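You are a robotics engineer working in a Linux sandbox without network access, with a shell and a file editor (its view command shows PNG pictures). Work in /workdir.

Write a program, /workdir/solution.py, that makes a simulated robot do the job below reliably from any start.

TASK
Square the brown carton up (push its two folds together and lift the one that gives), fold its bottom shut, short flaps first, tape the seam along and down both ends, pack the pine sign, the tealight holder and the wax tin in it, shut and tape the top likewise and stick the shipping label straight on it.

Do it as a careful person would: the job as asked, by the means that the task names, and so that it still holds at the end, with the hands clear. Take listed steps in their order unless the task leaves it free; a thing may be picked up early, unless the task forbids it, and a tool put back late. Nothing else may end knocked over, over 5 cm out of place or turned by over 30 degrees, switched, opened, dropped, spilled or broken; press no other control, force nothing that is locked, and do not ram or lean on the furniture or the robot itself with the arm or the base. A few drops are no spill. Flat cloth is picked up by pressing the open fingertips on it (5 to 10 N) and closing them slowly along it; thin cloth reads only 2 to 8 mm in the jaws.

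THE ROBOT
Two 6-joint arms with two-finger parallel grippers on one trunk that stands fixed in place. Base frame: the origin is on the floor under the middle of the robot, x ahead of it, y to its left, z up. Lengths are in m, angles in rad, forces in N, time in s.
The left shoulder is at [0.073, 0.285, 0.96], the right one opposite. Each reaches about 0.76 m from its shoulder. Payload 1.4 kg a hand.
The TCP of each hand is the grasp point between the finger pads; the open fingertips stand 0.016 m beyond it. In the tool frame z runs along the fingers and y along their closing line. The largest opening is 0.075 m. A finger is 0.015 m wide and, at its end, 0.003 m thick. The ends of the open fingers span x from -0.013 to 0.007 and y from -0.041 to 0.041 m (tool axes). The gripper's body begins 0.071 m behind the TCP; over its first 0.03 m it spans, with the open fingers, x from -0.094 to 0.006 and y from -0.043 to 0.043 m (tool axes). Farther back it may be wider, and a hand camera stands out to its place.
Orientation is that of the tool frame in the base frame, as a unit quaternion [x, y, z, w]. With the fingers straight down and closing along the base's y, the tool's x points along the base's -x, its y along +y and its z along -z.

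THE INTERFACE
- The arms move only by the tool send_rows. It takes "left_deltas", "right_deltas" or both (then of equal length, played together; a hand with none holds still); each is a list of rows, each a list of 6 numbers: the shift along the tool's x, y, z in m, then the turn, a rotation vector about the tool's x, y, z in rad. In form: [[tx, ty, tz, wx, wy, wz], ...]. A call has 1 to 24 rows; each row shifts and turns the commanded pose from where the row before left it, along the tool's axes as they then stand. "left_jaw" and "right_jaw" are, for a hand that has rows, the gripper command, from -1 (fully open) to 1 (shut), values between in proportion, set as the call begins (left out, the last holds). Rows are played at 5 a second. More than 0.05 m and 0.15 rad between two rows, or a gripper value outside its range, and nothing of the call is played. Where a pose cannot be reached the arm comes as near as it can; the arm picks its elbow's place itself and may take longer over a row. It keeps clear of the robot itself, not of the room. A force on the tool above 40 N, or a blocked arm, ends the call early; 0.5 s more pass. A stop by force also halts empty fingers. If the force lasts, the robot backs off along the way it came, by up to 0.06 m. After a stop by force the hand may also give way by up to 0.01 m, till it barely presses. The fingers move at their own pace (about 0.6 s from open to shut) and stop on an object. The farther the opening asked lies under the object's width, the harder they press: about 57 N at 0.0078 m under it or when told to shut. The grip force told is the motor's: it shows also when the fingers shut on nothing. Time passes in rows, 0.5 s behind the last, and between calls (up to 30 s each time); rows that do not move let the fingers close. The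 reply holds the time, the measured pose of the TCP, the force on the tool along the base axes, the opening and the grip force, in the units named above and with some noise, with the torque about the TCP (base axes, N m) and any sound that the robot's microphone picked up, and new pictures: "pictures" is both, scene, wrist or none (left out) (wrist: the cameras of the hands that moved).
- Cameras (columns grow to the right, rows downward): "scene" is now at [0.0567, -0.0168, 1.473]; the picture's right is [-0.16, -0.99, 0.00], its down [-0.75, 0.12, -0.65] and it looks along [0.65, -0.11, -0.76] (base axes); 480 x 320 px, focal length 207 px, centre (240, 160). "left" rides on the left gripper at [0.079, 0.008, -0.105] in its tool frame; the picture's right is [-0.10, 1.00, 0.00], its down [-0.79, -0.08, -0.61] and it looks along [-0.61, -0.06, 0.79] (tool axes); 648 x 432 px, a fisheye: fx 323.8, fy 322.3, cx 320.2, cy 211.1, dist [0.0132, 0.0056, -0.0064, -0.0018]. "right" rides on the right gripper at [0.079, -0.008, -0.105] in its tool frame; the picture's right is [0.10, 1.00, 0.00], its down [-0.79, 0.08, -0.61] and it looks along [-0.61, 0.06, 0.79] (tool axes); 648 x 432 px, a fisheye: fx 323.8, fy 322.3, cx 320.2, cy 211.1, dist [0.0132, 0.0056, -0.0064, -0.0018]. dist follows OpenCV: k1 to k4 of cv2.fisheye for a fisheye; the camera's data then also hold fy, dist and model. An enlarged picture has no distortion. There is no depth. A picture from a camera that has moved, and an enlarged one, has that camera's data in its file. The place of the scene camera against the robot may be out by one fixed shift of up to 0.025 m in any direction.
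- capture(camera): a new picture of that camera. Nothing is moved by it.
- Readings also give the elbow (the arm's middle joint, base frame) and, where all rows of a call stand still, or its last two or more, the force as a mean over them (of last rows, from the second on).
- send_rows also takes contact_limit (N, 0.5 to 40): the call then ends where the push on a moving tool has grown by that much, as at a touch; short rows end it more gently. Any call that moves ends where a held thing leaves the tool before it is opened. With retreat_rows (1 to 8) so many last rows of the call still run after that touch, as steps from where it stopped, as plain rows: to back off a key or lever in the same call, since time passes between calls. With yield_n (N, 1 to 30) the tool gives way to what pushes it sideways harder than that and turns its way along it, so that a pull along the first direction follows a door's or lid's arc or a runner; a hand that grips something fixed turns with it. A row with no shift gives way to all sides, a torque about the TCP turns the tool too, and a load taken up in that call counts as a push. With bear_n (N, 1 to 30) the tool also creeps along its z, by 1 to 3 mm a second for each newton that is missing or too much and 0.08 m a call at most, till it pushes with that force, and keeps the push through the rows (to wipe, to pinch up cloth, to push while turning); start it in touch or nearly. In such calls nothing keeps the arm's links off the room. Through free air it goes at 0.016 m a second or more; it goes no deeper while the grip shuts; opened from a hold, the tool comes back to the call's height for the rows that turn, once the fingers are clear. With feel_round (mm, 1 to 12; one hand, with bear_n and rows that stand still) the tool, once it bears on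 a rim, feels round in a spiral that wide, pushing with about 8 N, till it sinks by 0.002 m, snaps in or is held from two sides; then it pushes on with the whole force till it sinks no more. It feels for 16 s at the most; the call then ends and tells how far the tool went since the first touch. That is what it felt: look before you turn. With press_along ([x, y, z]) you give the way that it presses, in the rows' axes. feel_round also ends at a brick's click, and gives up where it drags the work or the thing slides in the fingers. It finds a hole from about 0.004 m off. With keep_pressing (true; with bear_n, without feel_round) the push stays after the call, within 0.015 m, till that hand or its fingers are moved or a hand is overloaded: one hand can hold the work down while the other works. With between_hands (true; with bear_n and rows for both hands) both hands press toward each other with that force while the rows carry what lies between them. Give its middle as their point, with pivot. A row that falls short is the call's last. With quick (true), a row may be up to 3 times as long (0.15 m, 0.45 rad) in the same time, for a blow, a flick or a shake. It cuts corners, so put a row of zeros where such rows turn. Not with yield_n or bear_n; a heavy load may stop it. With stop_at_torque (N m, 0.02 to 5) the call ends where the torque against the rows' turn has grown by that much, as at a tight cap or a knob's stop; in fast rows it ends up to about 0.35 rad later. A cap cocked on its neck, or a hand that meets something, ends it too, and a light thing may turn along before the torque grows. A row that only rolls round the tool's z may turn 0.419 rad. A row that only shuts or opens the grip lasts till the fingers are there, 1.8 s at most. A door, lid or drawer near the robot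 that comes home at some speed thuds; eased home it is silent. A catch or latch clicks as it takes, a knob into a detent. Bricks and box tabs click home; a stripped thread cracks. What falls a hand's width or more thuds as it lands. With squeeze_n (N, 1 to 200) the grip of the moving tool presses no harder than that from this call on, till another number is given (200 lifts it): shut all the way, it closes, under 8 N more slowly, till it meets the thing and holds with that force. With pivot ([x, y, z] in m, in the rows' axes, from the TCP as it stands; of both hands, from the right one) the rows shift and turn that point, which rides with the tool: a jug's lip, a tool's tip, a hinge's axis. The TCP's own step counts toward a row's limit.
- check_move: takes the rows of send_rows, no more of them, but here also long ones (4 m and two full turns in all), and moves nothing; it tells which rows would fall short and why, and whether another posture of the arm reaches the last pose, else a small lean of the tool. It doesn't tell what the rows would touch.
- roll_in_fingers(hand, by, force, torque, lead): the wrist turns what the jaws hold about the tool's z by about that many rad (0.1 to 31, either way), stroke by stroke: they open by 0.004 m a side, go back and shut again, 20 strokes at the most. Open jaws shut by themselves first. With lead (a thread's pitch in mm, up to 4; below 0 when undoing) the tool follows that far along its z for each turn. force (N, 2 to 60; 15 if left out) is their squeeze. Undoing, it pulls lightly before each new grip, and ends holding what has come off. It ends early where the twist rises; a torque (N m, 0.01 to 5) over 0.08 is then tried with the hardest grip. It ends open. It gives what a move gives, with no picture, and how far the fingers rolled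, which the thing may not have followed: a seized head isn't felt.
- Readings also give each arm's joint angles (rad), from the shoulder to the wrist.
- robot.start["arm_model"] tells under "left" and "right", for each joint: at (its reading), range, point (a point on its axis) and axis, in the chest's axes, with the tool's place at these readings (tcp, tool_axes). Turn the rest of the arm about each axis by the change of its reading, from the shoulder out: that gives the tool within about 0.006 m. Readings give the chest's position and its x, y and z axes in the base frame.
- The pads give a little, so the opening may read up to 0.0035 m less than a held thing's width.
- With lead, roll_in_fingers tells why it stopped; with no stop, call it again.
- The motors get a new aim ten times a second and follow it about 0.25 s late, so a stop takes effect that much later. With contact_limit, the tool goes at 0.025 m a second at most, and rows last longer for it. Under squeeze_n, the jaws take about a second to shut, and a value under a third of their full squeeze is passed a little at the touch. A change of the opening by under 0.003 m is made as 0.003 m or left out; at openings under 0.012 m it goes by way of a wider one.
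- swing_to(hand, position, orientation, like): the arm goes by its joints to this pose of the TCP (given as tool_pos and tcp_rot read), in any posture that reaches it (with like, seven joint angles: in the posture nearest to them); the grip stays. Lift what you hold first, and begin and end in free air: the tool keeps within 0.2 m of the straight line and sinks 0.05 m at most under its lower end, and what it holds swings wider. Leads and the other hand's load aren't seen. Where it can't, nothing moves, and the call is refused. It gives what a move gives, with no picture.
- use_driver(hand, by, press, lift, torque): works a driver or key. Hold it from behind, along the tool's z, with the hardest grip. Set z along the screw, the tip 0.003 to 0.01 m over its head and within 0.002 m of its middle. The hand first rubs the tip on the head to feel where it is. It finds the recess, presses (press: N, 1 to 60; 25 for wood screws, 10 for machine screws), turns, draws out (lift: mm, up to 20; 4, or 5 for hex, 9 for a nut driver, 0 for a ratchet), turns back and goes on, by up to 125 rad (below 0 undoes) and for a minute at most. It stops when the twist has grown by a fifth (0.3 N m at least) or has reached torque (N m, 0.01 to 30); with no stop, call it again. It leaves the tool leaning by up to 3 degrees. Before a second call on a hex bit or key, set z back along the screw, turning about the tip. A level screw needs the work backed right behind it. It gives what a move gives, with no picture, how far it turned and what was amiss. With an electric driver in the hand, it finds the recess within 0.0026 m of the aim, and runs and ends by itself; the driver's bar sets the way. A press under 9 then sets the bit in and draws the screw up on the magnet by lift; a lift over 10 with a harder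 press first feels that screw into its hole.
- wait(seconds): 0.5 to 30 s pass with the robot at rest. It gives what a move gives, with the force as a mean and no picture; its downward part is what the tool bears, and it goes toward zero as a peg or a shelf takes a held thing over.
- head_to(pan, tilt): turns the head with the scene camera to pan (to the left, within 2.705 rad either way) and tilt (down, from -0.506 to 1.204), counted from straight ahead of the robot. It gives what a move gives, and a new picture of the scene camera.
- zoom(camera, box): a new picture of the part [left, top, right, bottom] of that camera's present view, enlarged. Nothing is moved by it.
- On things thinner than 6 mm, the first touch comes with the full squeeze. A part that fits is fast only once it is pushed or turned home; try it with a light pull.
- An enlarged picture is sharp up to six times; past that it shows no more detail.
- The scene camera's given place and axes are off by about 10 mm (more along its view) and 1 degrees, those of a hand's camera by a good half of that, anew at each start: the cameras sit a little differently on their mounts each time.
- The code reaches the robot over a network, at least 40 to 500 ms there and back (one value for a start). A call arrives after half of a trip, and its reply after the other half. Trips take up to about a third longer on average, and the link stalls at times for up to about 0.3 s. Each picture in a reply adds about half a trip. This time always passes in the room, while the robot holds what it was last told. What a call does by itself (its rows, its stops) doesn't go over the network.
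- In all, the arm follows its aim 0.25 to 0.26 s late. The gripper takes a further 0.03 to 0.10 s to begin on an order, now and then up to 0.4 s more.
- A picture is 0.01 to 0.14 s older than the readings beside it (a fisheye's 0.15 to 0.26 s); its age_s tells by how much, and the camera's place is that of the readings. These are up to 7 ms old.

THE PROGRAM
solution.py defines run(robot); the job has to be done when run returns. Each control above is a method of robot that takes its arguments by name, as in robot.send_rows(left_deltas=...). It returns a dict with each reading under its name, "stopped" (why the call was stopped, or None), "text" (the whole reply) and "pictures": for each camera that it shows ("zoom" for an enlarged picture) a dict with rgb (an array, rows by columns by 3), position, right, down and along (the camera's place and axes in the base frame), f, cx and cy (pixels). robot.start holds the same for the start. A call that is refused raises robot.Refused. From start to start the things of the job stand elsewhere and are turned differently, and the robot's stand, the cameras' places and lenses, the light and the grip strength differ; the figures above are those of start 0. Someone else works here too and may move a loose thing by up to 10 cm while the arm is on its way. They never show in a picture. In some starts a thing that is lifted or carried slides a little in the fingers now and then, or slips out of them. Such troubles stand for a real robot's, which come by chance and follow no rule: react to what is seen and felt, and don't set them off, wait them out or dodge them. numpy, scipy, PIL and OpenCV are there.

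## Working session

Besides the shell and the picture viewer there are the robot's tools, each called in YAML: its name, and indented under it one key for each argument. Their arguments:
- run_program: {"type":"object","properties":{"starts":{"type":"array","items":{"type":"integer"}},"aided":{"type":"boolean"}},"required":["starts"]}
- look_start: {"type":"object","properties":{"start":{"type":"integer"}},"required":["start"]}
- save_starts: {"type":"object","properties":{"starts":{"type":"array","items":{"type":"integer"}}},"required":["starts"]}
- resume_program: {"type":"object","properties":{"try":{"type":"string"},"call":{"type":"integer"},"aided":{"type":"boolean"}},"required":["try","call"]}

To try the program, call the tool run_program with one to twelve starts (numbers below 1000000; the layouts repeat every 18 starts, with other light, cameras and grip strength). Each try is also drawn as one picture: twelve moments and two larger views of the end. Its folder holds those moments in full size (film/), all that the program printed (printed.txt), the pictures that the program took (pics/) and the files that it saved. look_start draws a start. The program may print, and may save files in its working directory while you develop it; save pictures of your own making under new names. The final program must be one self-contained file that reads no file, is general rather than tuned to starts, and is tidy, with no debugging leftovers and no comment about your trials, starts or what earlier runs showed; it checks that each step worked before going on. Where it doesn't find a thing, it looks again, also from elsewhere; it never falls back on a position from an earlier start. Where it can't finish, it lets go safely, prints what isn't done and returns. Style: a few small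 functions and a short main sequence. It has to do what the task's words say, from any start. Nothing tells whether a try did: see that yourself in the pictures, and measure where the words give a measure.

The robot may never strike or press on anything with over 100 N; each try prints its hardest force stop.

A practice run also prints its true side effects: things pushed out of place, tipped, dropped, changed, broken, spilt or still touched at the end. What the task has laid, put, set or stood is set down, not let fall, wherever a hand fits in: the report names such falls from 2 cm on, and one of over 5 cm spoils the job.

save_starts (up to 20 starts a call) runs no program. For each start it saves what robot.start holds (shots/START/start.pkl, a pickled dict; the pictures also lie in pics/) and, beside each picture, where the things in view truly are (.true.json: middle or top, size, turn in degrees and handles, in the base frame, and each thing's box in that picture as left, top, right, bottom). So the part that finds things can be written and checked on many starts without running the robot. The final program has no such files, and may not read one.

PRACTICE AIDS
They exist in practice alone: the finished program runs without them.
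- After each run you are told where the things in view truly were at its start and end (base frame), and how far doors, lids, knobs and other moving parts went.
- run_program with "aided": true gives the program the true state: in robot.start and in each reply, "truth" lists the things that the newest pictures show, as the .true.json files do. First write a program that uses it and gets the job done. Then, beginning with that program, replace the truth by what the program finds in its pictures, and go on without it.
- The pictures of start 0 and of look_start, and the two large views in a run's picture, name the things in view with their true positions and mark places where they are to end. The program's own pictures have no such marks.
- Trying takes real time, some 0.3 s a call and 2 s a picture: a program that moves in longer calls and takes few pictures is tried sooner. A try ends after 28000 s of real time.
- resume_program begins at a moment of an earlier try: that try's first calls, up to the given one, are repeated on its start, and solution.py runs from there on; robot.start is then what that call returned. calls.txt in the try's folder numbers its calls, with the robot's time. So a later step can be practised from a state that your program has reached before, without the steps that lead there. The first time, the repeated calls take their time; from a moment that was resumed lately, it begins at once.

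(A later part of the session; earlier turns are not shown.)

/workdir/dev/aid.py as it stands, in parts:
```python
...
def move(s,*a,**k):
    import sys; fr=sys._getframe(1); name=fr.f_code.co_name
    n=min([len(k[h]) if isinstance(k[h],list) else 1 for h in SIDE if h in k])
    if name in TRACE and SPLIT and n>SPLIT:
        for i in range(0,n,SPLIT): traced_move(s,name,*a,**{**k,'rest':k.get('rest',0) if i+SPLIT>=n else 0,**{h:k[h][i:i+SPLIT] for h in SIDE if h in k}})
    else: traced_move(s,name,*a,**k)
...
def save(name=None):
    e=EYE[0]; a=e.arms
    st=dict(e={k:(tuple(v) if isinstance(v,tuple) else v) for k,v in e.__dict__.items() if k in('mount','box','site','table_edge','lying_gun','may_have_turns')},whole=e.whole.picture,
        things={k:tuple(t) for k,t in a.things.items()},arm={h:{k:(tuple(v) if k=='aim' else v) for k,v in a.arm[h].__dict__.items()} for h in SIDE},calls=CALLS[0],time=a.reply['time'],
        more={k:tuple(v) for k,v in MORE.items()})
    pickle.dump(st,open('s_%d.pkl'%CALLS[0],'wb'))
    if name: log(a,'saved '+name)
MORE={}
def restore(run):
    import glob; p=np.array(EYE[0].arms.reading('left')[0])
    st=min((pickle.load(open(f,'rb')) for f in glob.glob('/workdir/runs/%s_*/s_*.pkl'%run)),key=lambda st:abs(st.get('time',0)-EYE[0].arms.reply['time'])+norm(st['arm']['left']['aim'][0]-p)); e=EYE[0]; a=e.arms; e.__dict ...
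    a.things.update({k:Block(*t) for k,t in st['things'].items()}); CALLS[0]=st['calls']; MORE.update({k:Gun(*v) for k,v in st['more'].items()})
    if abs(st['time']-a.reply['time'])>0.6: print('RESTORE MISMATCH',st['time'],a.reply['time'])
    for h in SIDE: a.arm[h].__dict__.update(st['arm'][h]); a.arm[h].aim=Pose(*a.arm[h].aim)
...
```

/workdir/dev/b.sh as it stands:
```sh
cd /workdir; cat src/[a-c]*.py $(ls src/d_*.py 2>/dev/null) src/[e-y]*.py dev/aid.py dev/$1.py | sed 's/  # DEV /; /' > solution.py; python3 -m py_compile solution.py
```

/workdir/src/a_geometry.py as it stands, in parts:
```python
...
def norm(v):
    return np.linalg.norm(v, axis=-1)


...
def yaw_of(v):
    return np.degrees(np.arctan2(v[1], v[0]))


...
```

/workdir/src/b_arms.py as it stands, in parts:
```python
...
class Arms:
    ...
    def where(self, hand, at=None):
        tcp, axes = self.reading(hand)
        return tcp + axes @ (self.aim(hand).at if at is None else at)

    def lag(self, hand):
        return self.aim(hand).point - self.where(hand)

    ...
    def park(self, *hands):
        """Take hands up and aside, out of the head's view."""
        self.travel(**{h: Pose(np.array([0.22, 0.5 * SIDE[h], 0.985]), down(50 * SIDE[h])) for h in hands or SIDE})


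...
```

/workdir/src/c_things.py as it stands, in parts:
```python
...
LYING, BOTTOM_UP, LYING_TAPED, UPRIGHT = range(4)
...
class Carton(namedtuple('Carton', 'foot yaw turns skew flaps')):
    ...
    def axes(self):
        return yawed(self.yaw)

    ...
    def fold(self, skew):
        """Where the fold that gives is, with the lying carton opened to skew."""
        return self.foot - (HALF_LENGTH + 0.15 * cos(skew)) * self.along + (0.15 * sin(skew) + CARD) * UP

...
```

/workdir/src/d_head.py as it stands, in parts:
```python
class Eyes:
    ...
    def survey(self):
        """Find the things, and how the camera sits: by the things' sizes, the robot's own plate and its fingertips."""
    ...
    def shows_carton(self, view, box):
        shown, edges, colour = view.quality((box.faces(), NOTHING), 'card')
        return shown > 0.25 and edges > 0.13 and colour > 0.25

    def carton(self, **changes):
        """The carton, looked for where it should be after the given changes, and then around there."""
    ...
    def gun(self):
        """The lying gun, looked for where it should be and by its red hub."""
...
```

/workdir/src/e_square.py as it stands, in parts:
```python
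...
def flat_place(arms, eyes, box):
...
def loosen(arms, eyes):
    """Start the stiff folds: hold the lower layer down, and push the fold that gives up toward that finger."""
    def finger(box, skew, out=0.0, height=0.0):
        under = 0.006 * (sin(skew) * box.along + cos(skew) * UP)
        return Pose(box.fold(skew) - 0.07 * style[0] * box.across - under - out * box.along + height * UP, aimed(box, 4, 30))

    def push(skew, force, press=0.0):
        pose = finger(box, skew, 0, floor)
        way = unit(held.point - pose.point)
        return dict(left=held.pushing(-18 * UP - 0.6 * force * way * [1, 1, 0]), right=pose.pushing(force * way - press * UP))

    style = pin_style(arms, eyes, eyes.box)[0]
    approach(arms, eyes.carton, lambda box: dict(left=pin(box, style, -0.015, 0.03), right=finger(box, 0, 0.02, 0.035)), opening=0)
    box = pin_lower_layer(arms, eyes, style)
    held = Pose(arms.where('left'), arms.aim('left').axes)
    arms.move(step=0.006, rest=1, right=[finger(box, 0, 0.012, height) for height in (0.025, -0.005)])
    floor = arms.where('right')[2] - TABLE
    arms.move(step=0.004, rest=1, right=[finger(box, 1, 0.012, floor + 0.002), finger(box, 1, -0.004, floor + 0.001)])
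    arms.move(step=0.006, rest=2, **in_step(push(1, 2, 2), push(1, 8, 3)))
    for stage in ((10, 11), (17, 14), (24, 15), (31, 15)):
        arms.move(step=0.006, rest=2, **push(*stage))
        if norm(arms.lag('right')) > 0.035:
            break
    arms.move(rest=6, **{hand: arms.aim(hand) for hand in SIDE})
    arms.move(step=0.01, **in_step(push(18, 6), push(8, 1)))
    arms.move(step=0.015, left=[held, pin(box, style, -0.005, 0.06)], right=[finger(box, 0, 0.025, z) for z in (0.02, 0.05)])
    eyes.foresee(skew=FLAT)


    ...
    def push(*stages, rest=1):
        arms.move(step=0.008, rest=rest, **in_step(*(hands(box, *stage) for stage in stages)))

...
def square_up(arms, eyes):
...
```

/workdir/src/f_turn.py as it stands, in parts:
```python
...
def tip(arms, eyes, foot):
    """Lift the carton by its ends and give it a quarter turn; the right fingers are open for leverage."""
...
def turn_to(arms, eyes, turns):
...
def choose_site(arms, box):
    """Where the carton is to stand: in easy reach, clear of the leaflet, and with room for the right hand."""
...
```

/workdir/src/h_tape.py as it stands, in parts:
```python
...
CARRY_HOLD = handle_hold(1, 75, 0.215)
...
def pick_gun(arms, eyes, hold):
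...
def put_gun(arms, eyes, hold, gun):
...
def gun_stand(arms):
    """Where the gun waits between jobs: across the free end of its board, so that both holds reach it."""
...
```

```bash
cd /workdir && cat src/g_flaps.py src/h_tape.py dev/aid.py dev/m1.py dev/m2.py dev/m3.py
```

```text
# ---------------------------------------------------------------- the flaps

TAPING_YAW = -27


def on_flap(box, flap, angle, reach, out=0.0):
    """A point on a flap's outer face with the flap folded in by angle, the way to its free edge, and its normal."""
    inward = (box.across, -box.across, -box.along, box.along)[flap]
    hinge = (LONG_HINGE * UP - HALF_WIDTH * inward) if flap in (NEAR, FAR) else (SHORT_HINGE * UP - HALF_LENGTH * inward)
    edgeward, normal = cos(angle) * UP + sin(angle) * inward, sin(angle) * UP - cos(angle) * inward
    return box.middle + hinge - CARD / 2 * inward + reach * edgeward + (0.002 + out) * normal, edgeward, normal


def fold_short_flaps(arms, eyes):
    """Bend both short flaps right down into the carton, so that they stay down when let go."""
    def finger(hand, box, angle, force=0.0, out=0.0):
        point, _, normal = on_flap(box, LEFT_END if hand == 'left' else RIGHT_END, angle, np.interp(angle, [90, 150], [0.055, 0.045]), out)
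        axes = leaning(hand, box, np.interp(angle, [0, 90, 135, 150, 180], [40, 50, 58, 64, 89]), np.interp(angle, [0, 120], [70, 82]))
        return Pose(point + 0.005 * box.across, axes, -force * normal, np.array([np.interp(angle, [0, 90], [0, 0.005]), 0, 0.016]))

    def hands(box, *how):
        return {hand: finger(hand, box, *how) for hand in SIDE}

    for _ in range(3):
        box = eyes.carton()
        if min(box.flaps[LEFT_END], box.flaps[RIGHT_END]) > 88:
            return
        start = max(0, min(box.flaps[LEFT_END], box.flaps[RIGHT_END], 70) - 10)
        box = approach(arms, eyes.carton, lambda box: hands(box, start, 0, 0.03), opening=0)
        arms.move(step=0.01, **in_step(*(hands(box, a, min(3, a / 15)) for a in np.linspace(start, 150, 11))))
        for hand in SIDE:
            arms.move(step=0.01, rest=2, **{hand: [finger(hand, box, a, 4) for a in (165, 178)]})
            arms.move(step=0.012, **{hand: [finger(hand, box, a, 3) for a in (165, 150)]})
        arms.move(step=0.015, **in_step(*(hands(box, a) for a in (135, 120, 105, 90, 75)), hands(box, 45, 0, 0.035)))
        eyes.foresee(flaps=(0, 0, 97, 97))
    raise Trouble('the short flaps do not stay down')


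def on_seam(hand, box, along, across, force=0.0, height=0.0, toward=90):
    point = box.top + along * box.along + across * box.across + height * UP
    return Pose(point, leaning(hand, box, 45, toward), -force * UP, np.array([0.003, 0, 0.016]))


def fold_long_flaps(arms, eyes):
    """Fold the near flap while the right hand steadies the carton by the far one, then that; the right hand keeps both shut."""
    def finger(hand, box, angle, force=0.0, out=0.0, reach=0.062, height=0.0):
        point, _, normal = on_flap(box, NEAR if hand == 'left' else FAR, angle, reach, out + 0.004 * cos(angle) ** 2)
        along, toward = (np.interp(angle, [30, 75], [0, 0.02]), 45 + angle / 4) if hand == 'left' else (-0.04, 85)
        return Pose(point + along * box.along + height * UP, leaning(hand, box, 42, toward), -force * normal, np.array([0, 0, 0.016]))

    def pinch(box, angle, force=ZERO):
        point = on_flap(box, FAR, angle, 0.058, -0.002)[0] - 0.045 * box.along
        return Pose(point, turn(box.along, -angle) @ leaning('right', box, 42, 90), force, ZERO)

    def fold(hand, flap, stages):
        for angle, force in stages:
            steady = dict(right=pinch(box, 25, -4 * UP - force * cos(angle) * box.across)) if hand == 'left' else {}
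            arms.move(step=0.008, rest=1, **{hand: finger(hand, box, angle, force)}, **steady)
            arms.trim(hand, on_flap(box, flap, angle, 0)[1])

    box = approach(arms, eyes.carton, lambda box: dict(left=finger('left', box, 0, 0, 0.025, height=0.04), right=pinch(box, box.flaps[FAR]).back(0.055)),
                   opening={'left': 0, 'right': 0.05})
    arms.move(step=0.012, rest=1, left=finger('left', box, 0, 0, 0.02), right=pinch(box, box.flaps[FAR]))
    arms.grip(right=0)
    expect(0.0005 < arms.gap('right') < 0.008, 'the far flap is not between the fingers')
    arms.move(step=0.008, right=[pinch(box, angle, -5 * UP) for angle in (15, 30, 45)])
    arms.move(step=0.008, rest=1, left=finger('left', box, 0), right=pinch(box, 25, -4 * UP))
    arms.trim('left', UP, box.along)
    fold('left', NEAR, ((15, 5), (30, 8), (45, 7), (60, 6), (75, 5), (90, 8)))
    arms.move(step=0.01, right=[pinch(box, 55, -2 * UP), pinch(box, 40)])
    arms.move(rest=2, opening=0.045, right=pinch(box, 35))
    arms.move(step=0.015, right=pinch(box, 30).back(0.06))
    arms.move(step=0.015, opening=0, right=[finger('right', box, 25, 0, 0.02, 0.085), finger('right', box, 25, 0, 0.012)])
    fold('right', FAR, ((45, 2), (60, 3), (75, 4), (90, 8)))
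    arms.move(step=0.008, rest=1, left=on_seam('left', box, 0.025, -0.018, 10, toward=68), right=on_seam('right', box, -0.04, 0.012, 10))
    arms.move(step=0.008, rest=2, opening=0.04, right=on_seam('right', box, -0.06, 0, 12))
    arms.move(step=0.008, right=on_seam('right', box, -0.075, 0, 16))
    arms.withdraw('left', by=0.08)
    eyes.foresee(flaps=(90, 90, 90, 90))
    expect(min(eyes.carton().flaps[:2]) > 80, 'the long flaps are not shut')


# ---------------------------------------------------------------- the tape gun

CARRY_HOLD = handle_hold(1, 75, 0.215)
WORK_HOLD = handle_hold(-1, 75, 0.195)


def pick_gun(arms, eyes, hold):
    arms.arm['left'].take()
    gun = approach(arms, eyes.gun, lambda gun: dict(left=hold.pose(gun).back(0.07)), opening=0.06)
    arms.move(step=0.015, rest=1, left=hold.pose(gun))
    arms.grip(left=0)
    expect(0.012 < arms.gap('left') < 0.035, 'the handle is not between the fingers')
    arms.arm['left'].take(*hold.load())
    arms.things.pop('gun')
    arms.move(step=0.012, left=hold.pose(gun).moved(0.03 * UP))
    return gun


def put_gun(arms, eyes, hold, gun):
    arms.travel(left=hold.pose(gun).moved(0.03 * UP))
    arms.move(step=0.006, rest=1, left=hold.pose(gun).moved(-0.004 * UP))
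    arms.arm['left'].take()
    arms.move(left=hold.pose(gun))
    arms.grip(left=0.06)
    arms.move(step=0.02, left=hold.pose(gun).back(0.08))
    eyes.foresee_gun(gun)


def gun_stand(arms):
    """Where the gun waits between jobs: across the free end of its board, so that both holds reach it."""
    board, feeder = arms.things['black board'], arms.things['feeder']

    def lying(yaw, ahead, aside):
        return lying_gun([*(board.middle + board.axes @ [ahead, aside, 0])[:2], yaw])

    def room(*place):
        gun = lying(*place)
        poses = [hold.pose(gun).back(by) for hold in (CARRY_HOLD, WORK_HOLD) for by in (0, 0.08)]
        body = gun.roller + GUN_BALLS[:, :3] @ gun.axes.T
        return min(0.022, arms.room(['gun', 'black board'], 0.06, left=poses), (feeder.gap(body) - GUN_BALLS[:, 3]).min() - 0.004)

    return lying(*best(room, (-80, -90, -70, -100), (-0.085, -0.065, -0.045), (0.09, 0.065, 0.04, 0.01)))


def roller_at(box, hold, along, height, lean, push=0.0, press=0.0):
    """The gun upright in the seam's plane, its handle leaning toward the left end."""
    nose, way = -cos(lean) * UP - sin(lean) * box.along, cos(lean) * box.along - sin(lean) * UP
    gun = Gun(box.top + along * box.along + height * UP, np.column_stack([nose, -way, np.cross(way, nose)]))
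    return hold.pose(gun, push * box.along - press * UP)


def sight_gun(arms, eyes, hold):
    """Measure how the gun really sits in the hand."""
    tcp, axes = arms.reading('left')
    gun = eyes.held_gun(hold.gun(tcp, axes))
    hold = Hold(axes.T @ (gun.roller - tcp), axes.T @ gun.axes)
    arms.arm['left'].take(*hold.load())
    return hold


def tack(arms, box, hold):
    """A short strip across the middle of the seam keeps the flaps shut while the right hand makes way."""
    arms.move(step=0.012, rest=2, left=roller_at(box, hold, 0, 0.028, 25))
    arms.trim('left')
    arms.move(step=0.005, rest=1, left=[roller_at(box, hold, 0, 0.008, 25), roller_at(box, hold, 0, ROLLER, 25, 0, 6)])
    arms.move(step=0.01, rest=1, left=roller_at(box, hold, 0.06, ROLLER, 25, 0, 6))
    arms.move(step=0.012, left=[roller_at(box, hold, s, z, 25) for s, z in ((0.06, ROLLER), (0.06, 0.08), (0.08, 0.12))])


def steady(box, force=0.0, height=0.0):
    """The right fingertips on the far flap, the hand leaning out of the gun's way."""
    outward = box.axes @ [sin(40), -cos(40), 0]
    axes = frame(-sin(55) * outward - cos(55) * UP, UP)
    return Pose(box.top - 0.04 * box.along + 0.055 * box.across + height * UP, axes, -force * UP, np.array([-0.011, 0, 0.015]))


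def run_strip(arms, box, hold):
    """One strip up the right end, along the seam and down the left end, cut off on the blade."""
    end, tail = HALF_LENGTH + CARD, 0.058

    def at(*how):
        return roller_at(box, hold, *how)

    arms.move(step=0.025, rest=1, left=[at(-0.145, 0.05, 8), at(-0.145, -tail, 6)])
    arms.trim('left')
    arms.move(step=0.005, rest=2, left=[at(-end - ROLLER, -tail, 6), at(-end - ROLLER, -tail, 6, 3)])
    arms.move(step=0.007, left=[at(-end - ROLLER * cos(a), ROLLER * sin(a), 8 + a / 8, 3 * cos(a), 5 * sin(a)) for a in (0, 30, 60, 90)])
    for along, lean in ((-0.04, 30), (0.03, 40), (0.09, 50)):
        arms.move(step=0.01, left=at(along, ROLLER, lean, 0, 6))
        arms.trim('left', box.across)
    arms.trim('left', box.along)
    arms.move(step=0.005, left=[at(end + ROLLER * sin(a), ROLLER * cos(a), 50 + a / 7, 2 * cos(a), 4 * cos(a) + 2 * sin(a)) for a in (0, 30, 60, 90)])
    arms.move(step=0.006, rest=1, left=[at(end + ROLLER, -0.015, 63, 0, 2), at(end + ROLLER, -0.03, 63, -3, 2)])
    arms.trim('left', UP, box.across)
    arms.move(step=0.006, rest=1, left=at(end + ROLLER, -tail, 63, -3, 2))
    arms.move(step=0.008, left=at(end + ROLLER, -tail, 28, -3))
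    arms.move(step=0.012, left=[at(0.16, -0.03, 25), at(0.17, 0.06, 20)])


def tape_seam(arms, eyes, stand):
    pick_gun(arms, eyes, WORK_HOLD)
    arms.move(left=arms.aim('left').moved(0.08 * UP))
    box = eyes.carton()
    arms.travel(left=roller_at(box, WORK_HOLD, 0.03, 0.05, 25))
    hold = sight_gun(arms, eyes, WORK_HOLD)
    tack(arms, box, hold)
    arms.withdraw('right')
    box = eyes.carton()
    expect(min(box.flaps[:2]) > 80, 'the tack does not hold')
    arms.travel(right=steady(box, 0, 0.03), opening=0)
    arms.move(step=0.008, rest=1, right=[steady(box), steady(box, 14)])
    arms.move(rest=2, left=roller_at(box, hold, -0.06, 0.05, 15))
    hold = sight_gun(arms, eyes, hold)
    run_strip(arms, box, hold)
    arms.withdraw('right')
    put_gun(arms, eyes, hold, stand)


# ======== development only: truth-backed eyes, logging ========
import pickle, os
np.set_printoptions(precision=3, suppress=True, linewidth=160)
def carton_fit(th):
    def model(x):
        K=Rot.from_rotvec(x[3:6]).as_matrix(); H,L,W=K.T; a=x[6]; d=-np.cos(a)*L+np.sin(a)*W; n=np.sin(a)*L+np.cos(a)*W; o=x[:3]
        side={'front':(o-0.075*d-0.00175*W,L,0.051),'back':(o+0.075*d+0.00175*W,-L,0.051),'left':(o+0.105*L+0.00175*n,d,0.047),'right':(o-0.105*L-0.00175*n,-d,0.047)}
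        r=[]
        for k,(p,ax,h) in side.items():
            t=th.get('brown carton %s wall'%k)
            if t: r+=[*(p-t['centre']),*(0.1*(H+t['axis'])),0.1*(a-np.radians(180-t['now'] if k=='back' else t['now']))]
            for e,sg in (('bottom',1),('top',-1)):
                t=th.get('brown carton %s %s flap'%(k,e))
                if t: r+=[*(p-sg*h*H-t['pivot']),*(0.1*(sg*ax-t['axis']))]
        return r+[1e-5*(a-np.pi/2)]*7
    top=None
    for b in (0,1.57,-1.57,3.0):
        s=least_squares(model,[0.4,0,0.82,0,b,0,1.4])
        if top is None or s.cost<top.cost: top=s
        if top.cost<2e-5: break
    x=top.x
    return x[:3],Rot.from_rotvec(x[3:6]).as_matrix(),np.degrees(x[6])
def true_carton(th,old):
    o,K,a=carton_fit(th); yaw=yaw_of(K[:,1])-90; H=yawed(yaw).T@K[:,0]
    pitch=np.degrees(np.arctan2(-H[2],H[0])); turns=int(round(pitch/90))%4
    foot=on_table(o+(0.075*cos(a)*K[:,1] if turns==0 else 0))
    names={1:('front bottom','back bottom','left bottom','right bottom'),3:('back top','front top','left top','right top')}.get(turns)
    flaps=tuple(th.get('brown carton %s flap'%n,{'now':old.flaps[i]})['now'] for i,n in enumerate(names)) if names else (0,0,0,0)
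    box=Carton(foot,yaw,turns,a,flaps)
    return box,(wrap(pitch,90),np.degrees(np.arcsin(K[2,1])),o[2]-box.middle[2])
def true_gun(t,G0):
    c=np.array(t['centre']); d=np.array(t['handles'][0])-c
    def f(w):
        G=Rot.from_rotvec(w).as_matrix()@G0; n=G[:,0]
        return [*((G@[-0.0935,-0.017,0]-d)/0.0005),(np.degrees(np.arccos(np.clip(G[2,2],-1,1)))-t['tilt'])/0.3,*(0.02*w),wrap(yaw_of(n)-t['yaw'])/0.5]
    G=yawed(t['yaw']) if t['tilt']<3 else Rot.from_rotvec(least_squares(f,np.zeros(3)).x).as_matrix()@G0
    return Gun(c+G@[0.1415,-0.0505,0],G)
def true_block(t):
    lo,hi=t['foot_top_z']; return Block(np.array([*t['centre'][:2],(lo+hi)/2]),yawed(t['yaw']),np.array([*t['size'][:2],hi-lo])/2)
LAST={}
def overlay(v,name,*shapes):
    im=(v.picture['rgb']*(0.65+0.35*v.open)[...,None]).astype(np.uint8)
    for s in shapes:
        for u in v.project(Sketch(s,v.eye,0.005).points): cv2.circle(im,tuple(int(k) for k in np.round(u)),0,(0,255,255),-1)
    cv2.putText(im,'%d %s'%(CALLS[0],name),(4,14),0,0.5,(255,255,0),1); cv2.imwrite('o_%04d.jpg'%CALLS[0],im[...,::-1])
def show_box(b): return '%d (%.3f %.3f) y%.0f a%.0f%s'%(b.turns,*b.foot[:2],b.yaw,b.skew,np.round(b.flaps).astype(int) if b.turns%2 else '')
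class DevEyes(Eyes):
    said=None
    def look(s,*a,**k):
        s.view=v=Eyes.look(s,*a,**k); import sys; pic=dict(v.picture); pic['rgb']=cv2.imencode('.png',pic['rgb'])[1]
        with open('data.pkl','ab') as f:
            pickle.dump(dict(tag=sys._getframe(1).f_code.co_name,call=CALLS[0],pic=pic,truth=LAST.get('truth'),mount=s.mount.copy(),box=s.box and tuple(s.box),hidden=s.hidden(k.get('with_load',True)),
                whole=None if s.whole.picture is getattr(s,'kept',None) else s.whole.picture,pose={h:s.arms.reading(h) for h in SIDE},things={k:tuple(t) for k,t in s.things.items()}),f)
        s.kept=s.whole.picture; return v
    def th(s): return {t['name']:t for t in LAST.get('truth') or []}
    def shows_carton(s,view,box):
        ok=Eyes.shows_carton(s,view,box); q=view.quality((box.faces(),NOTHING),'card'); overlay(view,show_box(box)+' q%.2f %.2f %.2f'%q,(box.faces(),NOTHING)); text='BOX '+show_box(box); th=s.th()
        if sum('wall' in n or 'flap' in n for n in th)>=4:
            t,off=true_carton(th,box); e=1000*(box.foot-t.foot)[:2]
            if t.turns!=box.turns or np.abs(e).max()>6 or abs(t.yaw-box.yaw)>2.5 or abs(t.skew-box.skew)>2.5 or np.abs(np.subtract(t.flaps,box.flaps)).max()>6: text+=' TRUE '+show_box(t)
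            if max(abs(off[0]),abs(off[1]))>2.5: text+=' OFF %.0f %.0f'%off[:2]
        else: text+=' ?'
        if not ok or q[1]<0.13: text+=' Q %.2f %.2f %.2f'%q
        if not ok or s.said is None or s.said.turns!=box.turns or norm(s.said.foot-box.foot)>0.004 or np.abs(carton_numbers(s.said)-carton_numbers(box)).max()>2.5 or 'TRUE' in text: log(s.arms,text)
        s.said=box; return ok
    def fingertip_offset(s):
        o=Eyes.fingertip_offset(s); overlay(s.view,'tips'); log(s.arms,'tips %s'%np.round(1000*o[:2])); return o
    def gun(s):
        try: g=Eyes.gun(s)
        except Trouble: overlay(s.view,'no gun'); raise
        overlay(s.view,'gun q%.2f %.2f %.2f'%s.view.quality(gun_shape(g),'red'),gun_shape(g)); t=s.th().get('red tape gun')
        if t and norm(g.roller-true_gun(t,g.axes).roller)>0.007: log(s.arms,'gun err %s tilt %s'%(np.round(1000*(g.roller-true_gun(t,g.axes).roller)),t['tilt']))
        return g
    def held_gun(s,guess):
        try: g=Eyes.held_gun(s,guess)
        except Trouble: overlay(s.view,'no held gun',gun_shape(guess)); raise
        overlay(s.view,'held q%.2f %.2f %.2f'%s.view.quality(gun_shape(g),'red'),gun_shape(g)); t=s.th().get('red tape gun')
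        log(s.arms,'held gun off %s %s true %s'%(np.round(1000*(g.roller-guess.roller)),np.degrees(Rot.from_matrix(g.axes@guess.axes.T).as_rotvec()).round(),np.round(1000*(true_gun(t,g.axes).roller-guess.roller)) if t else '?'))
        return g
def log(arms,text): print('%4.0f #%d %s'%(arms.reply['time'],CALLS[0],text))
CALLS=[0]
class Counted:
    def __init__(s,r): s._r=r; s.start=r.start; s.Refused=r.Refused
    def __getattr__(s,n):
        def call(**k):
            CALLS[0]+=1; r=getattr(s._r,n)(**k); LAST['truth']=r.get('truth')
            extra=[l for l in r.get('text','').split('\n') if l and not l.startswith(('time','left','right','chest','head','stops so far','stopped in','picture','zoom','truth'))]
            extra+=[l.replace('out of reach, approached as far as the arm can:','') for l in r.get('text','').split('\n') if 'out of reach' in l]
            if extra and n=='send_rows': print('     #%d'%CALLS[0],' | '.join(extra)[:150])
            return r
        return call
def traced(name):
    f=globals()[name]
    def g(arms,*a,**k):
        log(arms,'> '+name); save(); return f(arms,*a,**k)
    g.__name__=name; globals()[name]=g
for n in 'lay_out loosen push_folds press_over slide tip fold_short_flaps fold_long_flaps pick_gun put_gun tape_seam tack run_strip'.split(): traced(n)
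CROP=np.s_[80:293,160:480]; ONLY=None; TRACE=set(); SHOW='wrist'; FORCES=False; SPLIT=0
def fmt(v): return '('+' '.join('%d'%round(k) for k in v)+')'
_move=Arms.move
def move(s,*a,**k):
    import sys; fr=sys._getframe(1); name=fr.f_code.co_name
    n=min([len(k[h]) if isinstance(k[h],list) else 1 for h in SIDE if h in k])
    if name in TRACE and SPLIT and n>SPLIT:
        for i in range(0,n,SPLIT): traced_move(s,name,*a,**{**k,'rest':k.get('rest',0) if i+SPLIT>=n else 0,**{h:k[h][i:i+SPLIT] for h in SIDE if h in k}})
    else: traced_move(s,name,*a,**k)
def traced_move(s,name,*a,**k):
    _move(s,*a,**k)
    if name in TRACE:
        hands=[h for h in SIDE if h in k]; text=' '.join('%s%s%s'%(h[0].upper(),fmt(1000*s.lag(h)),'F'+fmt(s.reply[h+'_force']) if FORCES else '') for h in hands); th={}
        for h in ([h for h in hands if ONLY in (None,h)] if SHOW=='wrist' else ['zoom'] if SHOW=='zoom' else []):
            if h=='zoom': v=EYE[0].look(np.mean([s.aim(h).point for h in hands],0),0.16); im=v.picture['rgb'].copy()
            else: r=s.robot.capture(camera=h); im=cv2.resize(r['pictures'][h]['rgb'][CROP],(480,320),interpolation=cv2.INTER_CUBIC); im=(255*(im/255)**0.7).astype(np.uint8)
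            th.update({t['name']:t for t in LAST['truth'] or []})
            cv2.putText(im,'%d %s %s'%(CALLS[0],name,h),(4,14),0,0.5,(255,255,0),1); cv2.imwrite('o_%04d.jpg'%CALLS[0],im[...,::-1])
        if sum('wall' in n or 'flap' in n for n in th)>=2:
            t,off=true_carton(th,EYE[0].box); text+=' T '+show_box(t)+(' OFF %.0f %.0f %.3f'%off if max(abs(off[0]),abs(off[1]),500*abs(off[2]))>2.5 else '')
            if t.turns==0: text+=''.join(' %s%.0f'%(''.join(w[0] for w in n.split()[2:4]),v['now']) for n,v in th.items() if 'flap' in n and abs(v['now'])>1)
        log(s,' .%s %s'%(name[:5],text))
Arms.move=move; EYE=[]
_route=Arms.route
def route(s,hand,goal,other,ignore):
    q=_route(s,hand,goal,other,ignore); b=s.arm[hand].balls(q); g=np.minimum(s.clearance(b,ignore),apart(b,other))
    if g.min()<min(0.012,g[0]-0.004,g[-1]-0.004): print('     #%d ROUTE'%CALLS[0],hand,np.round(1000*g[::2]).astype(int))
    return q
Arms.route=route
_row=Arm.row
def row(s,aim):
    q,m=joints(s.name,[aim])
    if m[0]<-0.03 and CALLS[0]!=getattr(s,'warned',None): s.warned=CALLS[0]; print('     #%d REACH'%CALLS[0],s.name,aim.point,q[0].round(1),m.round(2))
    return _row(s,aim)
Arm.row=row

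def save(name=None):
    e=EYE[0]; a=e.arms
    st=dict(e={k:(tuple(v) if isinstance(v,tuple) else v) for k,v in e.__dict__.items() if k in('mount','box','site','table_edge','lying_gun','may_have_turns')},whole=e.whole.picture,
        things={k:tuple(t) for k,t in a.things.items()},arm={h:{k:(tuple(v) if k=='aim' else v) for k,v in a.arm[h].__dict__.items()} for h in SIDE},calls=CALLS[0],time=a.reply['time'],
        more={k:tuple(v) for k,v in MORE.items()})
    pickle.dump(st,open('s_%d.pkl'%CALLS[0],'wb'))
    if name: log(a,'saved '+name)
MORE={}
def restore(run):
    import glob; p=np.array(EYE[0].arms.reading('left')[0])
    st=min((pickle.load(open(f,'rb')) for f in glob.glob('/workdir/runs/%s_*/s_*.pkl'%run)),key=lambda st:abs(st.get('time',0)-EYE[0].arms.reply['time'])+norm(st['arm']['left']['aim'][0]-p)); e=EYE[0]; a=e.arms; e.__dict__.update(st['e']); e.box=Carton(*e.box); e.lying_gun=Gun(*e.lying_gun); e.whole=View(st['whole'],e.mount)
    a.things.update({k:Block(*t) for k,t in st['things'].items()}); CALLS[0]=st['calls']; MORE.update({k:Gun(*v) for k,v in st['more'].items()})
    if abs(st['time']-a.reply['time'])>0.6: print('RESTORE MISMATCH',st['time'],a.reply['time'])
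    for h in SIDE: a.arm[h].__dict__.update(st['arm'][h]); a.arm[h].aim=Pose(*a.arm[h].aim)
def run(robot):
    import traceback
    robot=Counted(robot); arms=Arms(robot)
    EYE.append(EYES(robot,arms))
    try: main(arms,EYE[0])
    except Trouble as e: log(arms,'TROUBLE %s'%e)
    except Exception: print(traceback.format_exc()[-700:])
    robot.head_to(pan=2.5,tilt=-0.4)
EYES=DevEyes
TRACE={'tip'}; SHOW='zoom'; FORCES=False
def main(arms,eyes):
    arms.park(); eyes.survey(); eyes.site=choose_site(arms,eyes.box); MORE['home']=eyes.gun(); MORE['stand']=stand=gun_stand(arms)
    print('site',eyes.site[:2],'stand',stand.roller[:2],round(yaw_of(stand.axes[:,0])),'edge %.3f'%eyes.table_edge,'flat',flat_place(arms,eyes,eyes.box).foot[:2])
    pick_gun(arms,eyes,CARRY_HOLD); put_gun(arms,eyes,CARRY_HOLD,stand); arms.park('left'); eyes.gun(); save('a')
    square_up(arms,eyes); save('b')
    turn_to(arms,eyes,BOTTOM_UP); save('c')
TRACE={'loosen','pin_lower_layer'}; SHOW='wrist'; FORCES=True; ONLY='left'; CROP=np.s_[110:270,205:445]
def main(arms,eyes):
    arms.park(); eyes.survey(); eyes.site=choose_site(arms,eyes.box); MORE['home']=eyes.gun(); MORE['stand']=stand=gun_stand(arms)
    print('site',eyes.site[:2],'stand',stand.roller[:2],round(yaw_of(stand.axes[:,0])),'edge %.3f'%eyes.table_edge,'flat',flat_place(arms,eyes,eyes.box).foot[:2],arms.things['leaflet'].middle)
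    pick_gun(arms,eyes,CARRY_HOLD); put_gun(arms,eyes,CARRY_HOLD,stand); arms.park('left'); eyes.gun(); eyes.carton()
    lay_out(arms,eyes); print(pin_style(arms,eyes,eyes.box)); loosen(arms,eyes); eyes.carton()
TRACE={'loosen'}; SHOW='wrist'; FORCES=False; ONLY='left'; CROP=np.s_[110:270,205:445]
def main(arms,eyes):
    restore('093')
    print(pin_style(arms,eyes,eyes.box)); loosen(arms,eyes); eyes.carton()
```

```bash
cd /workdir && ls runs | tail -12 && cat runs/094_start16/printed.txt | cut -c1-200 && cat dev/o.py
```

```text
085_start4
086_start1
086_start14
086_start4
087_start4
088_start4
089_start4
090_start16
091_start16
092_start16
093_start16
094_start16
((-1, 8, -20), 0.0088)
  78 #43 > loosen
  78 #44 BOX 0 (0.320 0.025) y-0 a2
  93 #52 came 0.0063 rests 0.0026
  95 #54  .loose R(2 1 -8)
  98 #55  .loose R(0 4 1)
 100 #57  .loose L(1 2 0) R(2 -8 -2) T 0 (0.315 0.027) y-0 a2
 102 #59  .loose L(1 2 0) R(1 -10 3) T 0 (0.315 0.027) y-0 a9
 104 #61  .loose L(1 3 -1) R(0 -10 3) T 0 (0.315 0.027) y-0 a16
 106 #63  .loose L(1 3 -1) R(0 -6 12) T 0 (0.316 0.027) y-0 a19 lt2 ft-1 rt1
 108 #64 TROUBLE the arm was stopped: stopped in row 6 (left hand): the force on the tool passed its limit at 40 N (the readings are from after the stop); the commanded pose is now the measured one
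import sys,glob,cv2,numpy as np,os
# o.py run-prefix|last start lo hi [cols scale]
a=sys.argv[1:]; runs=sorted(glob.glob('/workdir/runs/*_start%s'%a[0]),key=lambda r:int(os.path.basename(r).split('_')[0])); r=runs[-1]
fs=[f for f in sorted(glob.glob(r+'/o_*.jpg')) if int(a[1])<=int(f[-8:-4])<=int(a[2])]; cols=int(a[3]) if len(a)>3 else 4; sc=float(a[4]) if len(a)>4 else 0.75
ims=[cv2.resize(cv2.imread(f),None,fx=sc,fy=sc,interpolation=cv2.INTER_AREA) for f in fs]; ims+=[ims[0]*0]*(-len(ims)%cols)
cv2.imwrite('/workdir/pics/a.png',np.vstack([np.hstack(ims[i:i+cols]) for i in range(0,len(ims),cols)])); print(r,len(fs))
```

```bash
cd /workdir && python3 - <<'E'
import re
p='src/e_square.py'; s=open(p).read()
s=s.replace("""    for stage in ((10, 11), (17, 14), (24, 15), (31, 15)):
        arms.move(step=0.006, rest=2, **push(*stage))
        if norm(arms.lag('right')) > 0.035:
            break
""","""    for stage in ((10, 11), (17, 14), (23, 15), (26, 17)):
        arms.move(step=0.006, rest=2, **push(*stage))
        if arms.where('right')[2] - floor > box.fold(15)[2] or norm(arms.lag('right')) > 0.035:
            break
""")
open(p,'w').write(s)
p='src/d_head.py'; s=open(p).read()
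s=s.replace("return shown > 0.25 and edges > 0.13 and colour > 0.25","return shown > 0.25 and edges > 0.13 and colour > (0.25 if box.turns == LYING else 0.08)")
open(p,'w').write(s)
E
cat > dev/m1.py <<'E'
TRACE={'loosen'}; SHOW='zoom'; FORCES=False
def main(arms,eyes):
    arms.park(); eyes.survey(); eyes.site=choose_site(arms,eyes.box); MORE['home']=eyes.gun(); MORE['stand']=stand=gun_stand(arms)
    print('site',eyes.site[:2],'stand',stand.roller[:2],round(yaw_of(stand.axes[:,0])),'edge %.3f'%eyes.table_edge,'flat',flat_place(arms,eyes,eyes.box).foot[:2])
    pick_gun(arms,eyes,CARRY_HOLD); put_gun(arms,eyes,CARRY_HOLD,stand); arms.park('left'); eyes.gun(); save('a')
    square_up(arms,eyes); save('b')
    turn_to(arms,eyes,BOTTOM_UP); save('c')
E
sh dev/b.sh m1
```

```text
(no output)
```

run_program:
  starts: [4,16]
  aided: true

```text
start 4: the program ran to its end; ended at 336 s after 166 calls; force stops 0; side effects: none; picture: runs/095_start4/film.png
truly, at the start (base frame, m): pine sign middle [0.517, -0.491, 0.764], turned -33.0 degrees; brown carton inside top [0.453, -0.12, 0.818], turned -94.0 degrees; tealight holder middle [0.49, -0.618, 0.775], turned -39.0 degrees; wax tin middle [0.409, -0.562, 0.769], turned -35.0 degrees; shipping label middle [0.588, 0.34, 0.83], turned -95.0 degrees; brown carton left bottom flap middle [0.415, -0.087, 0.748], turned to 0.0 degrees (shut 90.0, open 0.0); brown carton front bottom flap middle [0.409, -0.117, 0.742], turned to 0.0 degrees (shut 90.0, open 0.0); brown carton left wall middle [0.499, -0.093, 0.748], turned to 2.0 degrees (shut 90.0, open 0.0); brown carton back bottom flap middle [0.399, -0.266, 0.751], turned to 0.0 degrees (shut 90.0, open 0.0); red work board middle [0.477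, -0.548, 0.747], turned -35.0 degrees; brown carton right bottom flap middle [0.4, -0.297, 0.744], turned to -0.0 degrees (shut 90.0, open 0.0); brown carton left top flap middle [0.584, -0.099, 0.748], turned to 0.0 degrees (shut 90.0, open 0.0); brown carton back wall middle [0.487, -0.272, 0.751], turned to 178.0 degrees (shut 90.0, open 0.0); red tape gun middle [0.504, 0.207, 0.784], turned -5.0 degrees; black work board middle [0.516, 0.274, 0.747], turned -95.0 degrees
truly, at the end (base frame, m): brown carton middle [0.455, -0.069, 0.866], turned -35.0 degrees; pine sign middle [0.517, -0.491, 0.764], turned -33.0 degrees; brown carton inside top [0.499, -0.006, 0.911], turned -35.0 degrees; tealight holder middle [0.49, -0.618, 0.775], turned -39.0 degrees; wax tin middle [0.409, -0.562, 0.769], turned -35.0 degrees; shipping label middle [0.588, 0.34, 0.83], turned -95.0 degrees; brown carton front bottom flap middle [0.455, -0.068, 0.955], turned to 1.1 degrees (shut 90.0, open 0.0); brown carton left wall middle [0.425, 0.044, 0.866], turned to 76.4 degrees (shut 90.0, open 0.0); brown carton left bottom flap middle [0.425, 0.044, 0.951], turned to 0.4 degrees (shut 90.0, open 0.0); brown carton front top flap middle [0.455, -0.068, 0.778], turned to 1.1 degrees (shut 90.0, open 0.0); brown carton back wall middle [0.569, 0.034, 0.866], turned to 103.6 degrees (shut 90.0, open 0.0); brown carton back bottom flap middle [0.569, 0.034, 0.955], turned to -0.8 degrees (shut 90.0, open 0.0); brown carton right wall middle [0.599, -0.079, 0.866], turned to 76.4 degrees (shut 90.0, open 0.0); brown carton right bottom flap middle [0.599, -0.079, 0.951], turned to 1.0 degrees (shut 90.0, open 0.0); brown carton left top flap middle [0.425, 0.044, 0.782], turned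 to 0.0 degrees (shut 90.0, open 0.0); brown carton right top flap middle [0.598, -0.078, 0.782], turned to 1.7 degrees (shut 90.0, open 0.0)
truly, parts that move: brown carton left bottom flap turns from 90 (shut) to 0 (open) degrees: 0 at the start, 0 to 3.4 on the way, 0.4 at the end; brown carton front bottom flap turns from 90 (shut) to 0 (open) degrees: 0 at the start, -2.3 to 1.3 on the way, 1.1 at the end; brown carton left wall turns from 90 (shut) to 0 (open) degrees: 2 at the start, 2 to 135 on the way, 76.4 at the end; brown carton back bottom flap turns from 90 (shut) to 0 (open) degrees: 0 at the start, -1.8 to 0 on the way, -0.8 at the end; brown carton right bottom flap turns from 90 (shut) to 0 (open) degrees: -0 at the start, -0 to 2.9 on the way, 1 at the end; brown carton left top flap turns from 90 (shut) to 0 (open) degrees: 0 at the start, 0 to 0 on the way, 0 at the end; brown carton back wall turns from 90 (shut) to 0 (open) degrees: 178 at the start, 45 to 178 on the way, 103.6 at the end; brown carton back top flap turns from 90 (shut) to 0 (open) degrees: 0 at the start, 0 to 4.8 on the way, 0.9 at the end
00 -0.126) y-4 a2 ?
site [ 0.442 -0.01 ] stand [0.405 0.252] -80 edge 0.298 flat [ 0.448 -0.01 ]
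  32 #20 > pick_gun
  48 #26 > put_gun
  72 #35 saved a
  72 #36 > lay_out
  91 #45 BOX 0 (0.452 -0.007) y-1 a2
  91 #45 > loosen
 116 #61 came 0.0058 rests 0.0013
 116 #62 BOX 0 (0.460 -0.009) y-4 a2
 119 #64  .loose R(4 1 -9) T 0 (0.458 -0.006) y-4 a2
 122 #66  .loose R(3 8 0) T 0 (0.458 -0.006) y-4 a2
 125 #68  .loose L(0 4 0) R(8 -9 -2) T 0 (0.458 -0.006) y-4 a2
 128 #70  .loose L(0 4 0) R(8 -10 2) T 0 (0.457 -0.006) y-4 a9
 130 #72  .loose L(0 5 0) R(8 -9 6) T 0 (0.458 -0.006) y-4 a14 lb2 fb-1 rb2 bb-1
 132 #74  .loose L(0 5 0) R(8 -8 9) T 0 (0.458 -0.006) y-4 a18 lb3 fb-2 rb3 bb-2
 135 #76  .loose L(0 5 0) R(8 -8 8) T 0 (0.458 -0.006) y-4 a18 lb3 fb-2 rb3 bb-2
 138 #78  .loose L(0 2 0) R(6 -5 -1) T 0 (0.458 -0.006) y-4 a5 rb1 bb-1
 142 #80  .loose L(-3 2 4) R(2 -2 4) T 0 (0.458 -0.006) y-4 a5 rb1 bb-1
 142 #80 > push_folds
 142 #81 BOX 0 (0.451 -0.006) y-4 a10 TRUE 0 (0.458 -0.006) y-4 a5
 148 #83 BOX 0 (0.464 -0.010) y-4 a2 TRUE 0 (0.458 -0.006) y-4 a5
 151 #85 BOX 0 (0.465 -0.009) y-4 a2 TRUE 0 (0.458 -0.006) y-4 a5
 166 #92 BOX 0 (0.464 -0.023) y-6 a47
 171 #95 BOX 0 (0.454 -0.089) y-5 a62
 187 #99 BOX 0 (0.447 -0.094) y-3 a80
 187 #99 > press_over
 213 #108 BOX 0 (0.439 -0.117) y-4 a90
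 213 #108 saved b
 213 #109 > slide
 232 #119 BOX 0 (0.445 -0.012) y2 a88
 232 #119 > tip
0.03 {'left': (16, 10, 180), 'right': (16, 20, 180)} [np.float64(-0.004), 0.012]
 260 #131 BOX 1 (0.428 -0.038) y-2 a89[-12  41  10  10] TRUE 0 (0.389 0.048) y-23 a59 OFF -0 5 Q 0.95 0.01 0.52
 260 #132 BOX 0 (0.399 0.053) y-23 a55 TRUE 0 (0.389 0.048) y-23 a59 OFF -0 5
 260 #132 > slide
 260 #133 BOX 0 (0.401 0.055) y-23 a54 TRUE 0 (0.389 0.048) y-23 a59 OFF -0 5
 260 #134 BOX 0 (0.399 0.053) y-24 a55 TRUE 0 (0.389 0.048) y-23 a59 OFF -0 5
 274 #137 BOX 0 (0.385 0.028) y-24 a68 TRUE 0 (0.390 0.048) y-23 a61 OFF 0 5
 280 #139 BOX 0 (0.385 0.029) y-24 a67 TRUE 0 (0.389 0.048) y-23 a61 OFF -0 5
 289 #144 BOX 0 (0.458 -0.045) y-0 a85
 302 #152 BOX 0 (0.448 0.002) y0 a81 TRUE 0 (0.443 -0.015) y0 a88
 302 #152 > tip
 302 #153 BOX 0 (0.448 -0.018) y0 a89
0.03 {'left': (16, 20, 180), 'right': (16, 20, 180)} [np.float64(0.001), 0.012]
 330 #164 BOX 1 (0.456 0.002) y-11 a86[-13  23  28   1] TRUE 1 (0.512 -0.018) y55 a76[ 1 -1  0  1] Q 1.00 -0.03 0.19
 330 #165 BOX 0 (0.565 -0.022) y41 a99 TRUE 1 (0.512 -0.018) y55 a76[ 1 -1  0  1] Q 0.97 -0.01 0.22
 330 #165 TROUBLE the carton is not found

start 16: the program ran to its end; ended at 136 s after 86 calls; force stops 0; side effects: order carton right is still touched; order carton left is still touched; picture: runs/095_start16/film.png
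truly, at the start (base frame, m): pine sign middle [0.4, -0.382, 0.764], turned 99.0 degrees; brown carton inside top [0.244, 0.075, 0.818], turned -77.0 degrees; tealight holder middle [0.512, -0.317, 0.775], turned 93.0 degrees; wax tin middle [0.525, -0.415, 0.769], turned 97.0 degrees; shipping label middle [0.441, 0.447, 0.83], turned -85.0 degrees; brown carton left wall middle [0.28, 0.115, 0.748], turned to 2.0 degrees (shut 90.0, open 0.0); brown carton left top flap middle [0.363, 0.134, 0.748], turned to 0.0 degrees (shut 90.0, open 0.0); brown carton front top flap middle [0.374, 0.106, 0.742], turned to 0.0 degrees (shut 90.0, open 0.0); brown carton left bottom flap middle [0.197, 0.095, 0.748], turned to 0.0 degrees (shut 90.0, open 0.0); brown carton front bottom flap middle [0.201, 0.065, 0.742], turned to 0.0 degrees (shut 90.0, open 0.0); brown carton back wall middle [0.322, -0.06, 0.751], turned to 178.0 degrees (shut 90.0, open 0.0); brown carton back top flap middle [0.408, -0.04, 0.751], turned to 0.0 degrees (shut 90.0, open 0.0); brown carton back bottom flap middle [0.235, -0.081, 0.751], turned to 0.0 degrees (shut 90.0, open 0.0); red tape gun middle [0.382, 0.302, 0.784], turned 5.0 degrees; carton leaflet middle [0.578, -0.021, 0.873], turned -90.0 degrees; black work board middle [0.382, 0.37, 0.747], turned -85.0 degrees
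truly, at the end (base frame, m): pine sign middle [0.4, -0.382, 0.764], turned 99.0 degrees; brown carton inside top [0.261, 0.037, 0.844], turned -86.0 degrees; tealight holder middle [0.512, -0.317, 0.775], turned 93.0 degrees; wax tin middle [0.525, -0.415, 0.769], turned 97.0 degrees; shipping label middle [0.441, 0.447, 0.83], turned -85.0 degrees; brown carton left wall middle [0.305, 0.049, 0.768], turned to 2.0 degrees (shut 90.0, open 0.0); brown carton right wall middle [0.318, -0.154, 0.822], turned to 2.0 degrees (shut 90.0, open 0.0); brown carton left bottom flap middle [0.22, 0.044, 0.768], turned to -0.0 degrees (shut 90.0, open 0.0); brown carton right bottom flap middle [0.233, -0.159, 0.822], turned to 0.2 degrees (shut 90.0, open 0.0); brown carton back wall middle [0.316, -0.123, 0.82], turned to 178.0 degrees (shut 90.0, open 0.0); brown carton left top flap middle [0.39, 0.054, 0.768], turned to 0.3 degrees (shut 90.0, open 0.0); brown carton front bottom flap middle [0.218, 0.013, 0.77], turned to 0.3 degrees (shut 90.0, open 0.0); brown carton back bottom flap middle [0.227, -0.129, 0.82], turned to 0.0 degrees (shut 90.0, open 0.0); brown carton front top flap middle [0.396, 0.024, 0.77], turned to -0.0 degrees (shut 90.0, open 0.0); brown carton back top flap middle [0.405, -0.117, 0.82], turned to -0.9 degrees (shut 90.0, open 0.0); red work board middle [0.469, -0.373, 0.747], turned 97.0 degrees
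truly, parts that move: brown carton left wall turns from 90 (shut) to 0 (open) degrees: 2 at the start, 2 to 2 on the way, 2 at the end; brown carton left top flap turns from 90 (shut) to 0 (open) degrees: 0 at the start, 0 to 1 on the way, 0.3 at the end; brown carton front top flap turns from 90 (shut) to 0 (open) degrees: 0 at the start, -0.8 to 0.1 on the way, -0 at the end; brown carton left bottom flap turns from 90 (shut) to 0 (open) degrees: 0 at the start, 0 to 0 on the way, -0 at the end; brown carton front bottom flap turns from 90 (shut) to 0 (open) degrees: 0 at the start, 0 to 0.3 on the way, 0.3 at the end; brown carton back wall turns from 90 (shut) to 0 (open) degrees: 178 at the start, 178 to 178 on the way, 178 at the end; brown carton back top flap turns from 90 (shut) to 0 (open) degrees: 0 at the start, -0.9 to 0 on the way, -0.9 at the end; brown carton back bottom flap turns from 90 (shut) to 0 (open) degrees: 0 at the start, 0 to 0 on the way, 0 at the end
   6 #8 BOX 0 (0.292 0.100) y12 a5 ?
   6 #9 gun err [ 4. 18.  0.] tilt 0
  20 #13 tips [  1. -22.]
  28 #19 BOX 0 (0.291 0.083) y13 a2 ?
site [0.33 0.03] stand [0.301 0.248] -70 edge 0.190 flat [0.315 0.03 ]
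  28 #20 > pick_gun
  42 #26 > put_gun
  62 #35 gun err [ 4. -7.  0.] tilt 0
  62 #35 saved a
  62 #36 > lay_out
  76 #44 BOX 0 (0.317 0.023) y1 a2
  76 #44 > loosen
  96 #59 came 0.0086 rests 0.0025
  96 #60 BOX 0 (0.308 0.019) y2 a2
  99 #62  .loose R(1 2 -9) T 0 (0.305 0.022) y2 a2
 102 #64  .loose R(-2 6 1) T 0 (0.305 0.022) y2 a2
 104 #66  .loose L(0 1 0) R(-1 -8 -3) T 0 (0.305 0.022) y2 a2
 106 #68  .loose L(0 2 -1) R(-7 -40 -14) T 0 (0.306 0.022) y2 a2
 108 #70  .loose L(0 2 -1) R(-7 -40 -14) T 0 (0.306 0.022) y2 a2
 110 #72  .loose L(-1 -1 0) R(2 -10 -4) T 0 (0.306 0.022) y2 a2
 114 #74  .loose L(2 0 10) R(-4 -4 1) T 0 (0.303 0.023) y3 a2
 114 #74 > push_folds
 132 #84 BOX 0 (0.309 0.012) y6 a21 TRUE 0 (0.308 0.019) y4 a2 OFF -0 -16 Q 0.77 0.10 0.69
 132 #85 BOX 0 (0.309 0.001) y6 a26 TRUE 0 (0.307 0.019) y4 a2 OFF 0 -16 Q 0.76 0.13 0.67
 132 #85 TROUBLE the carton is not found
```

```bash
cd /workdir && grep -l between_hands dev/*.py; grep -n "between_hands" dev/*.py | cut -c1-220; cat > dev/m3.py <<'E'
TRACE={'tip'}; SHOW='zoom'; FORCES=True; SPLIT=2
def main(arms,eyes):
    restore('095')
    tip(arms,eyes,eyes.site); eyes.carton()
E
mkdir -p runs_old && mv runs/095_start16 runs_old/; sh dev/b.sh m3
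```

```text
dev/e7.py
dev/e7.py:29:                g.last=robot.send_rows(left_deltas=[[0]*6]*12,right_deltas=[[*map(float,d),0,0,0]]*12,bear_n=30,between_hands=True)
```

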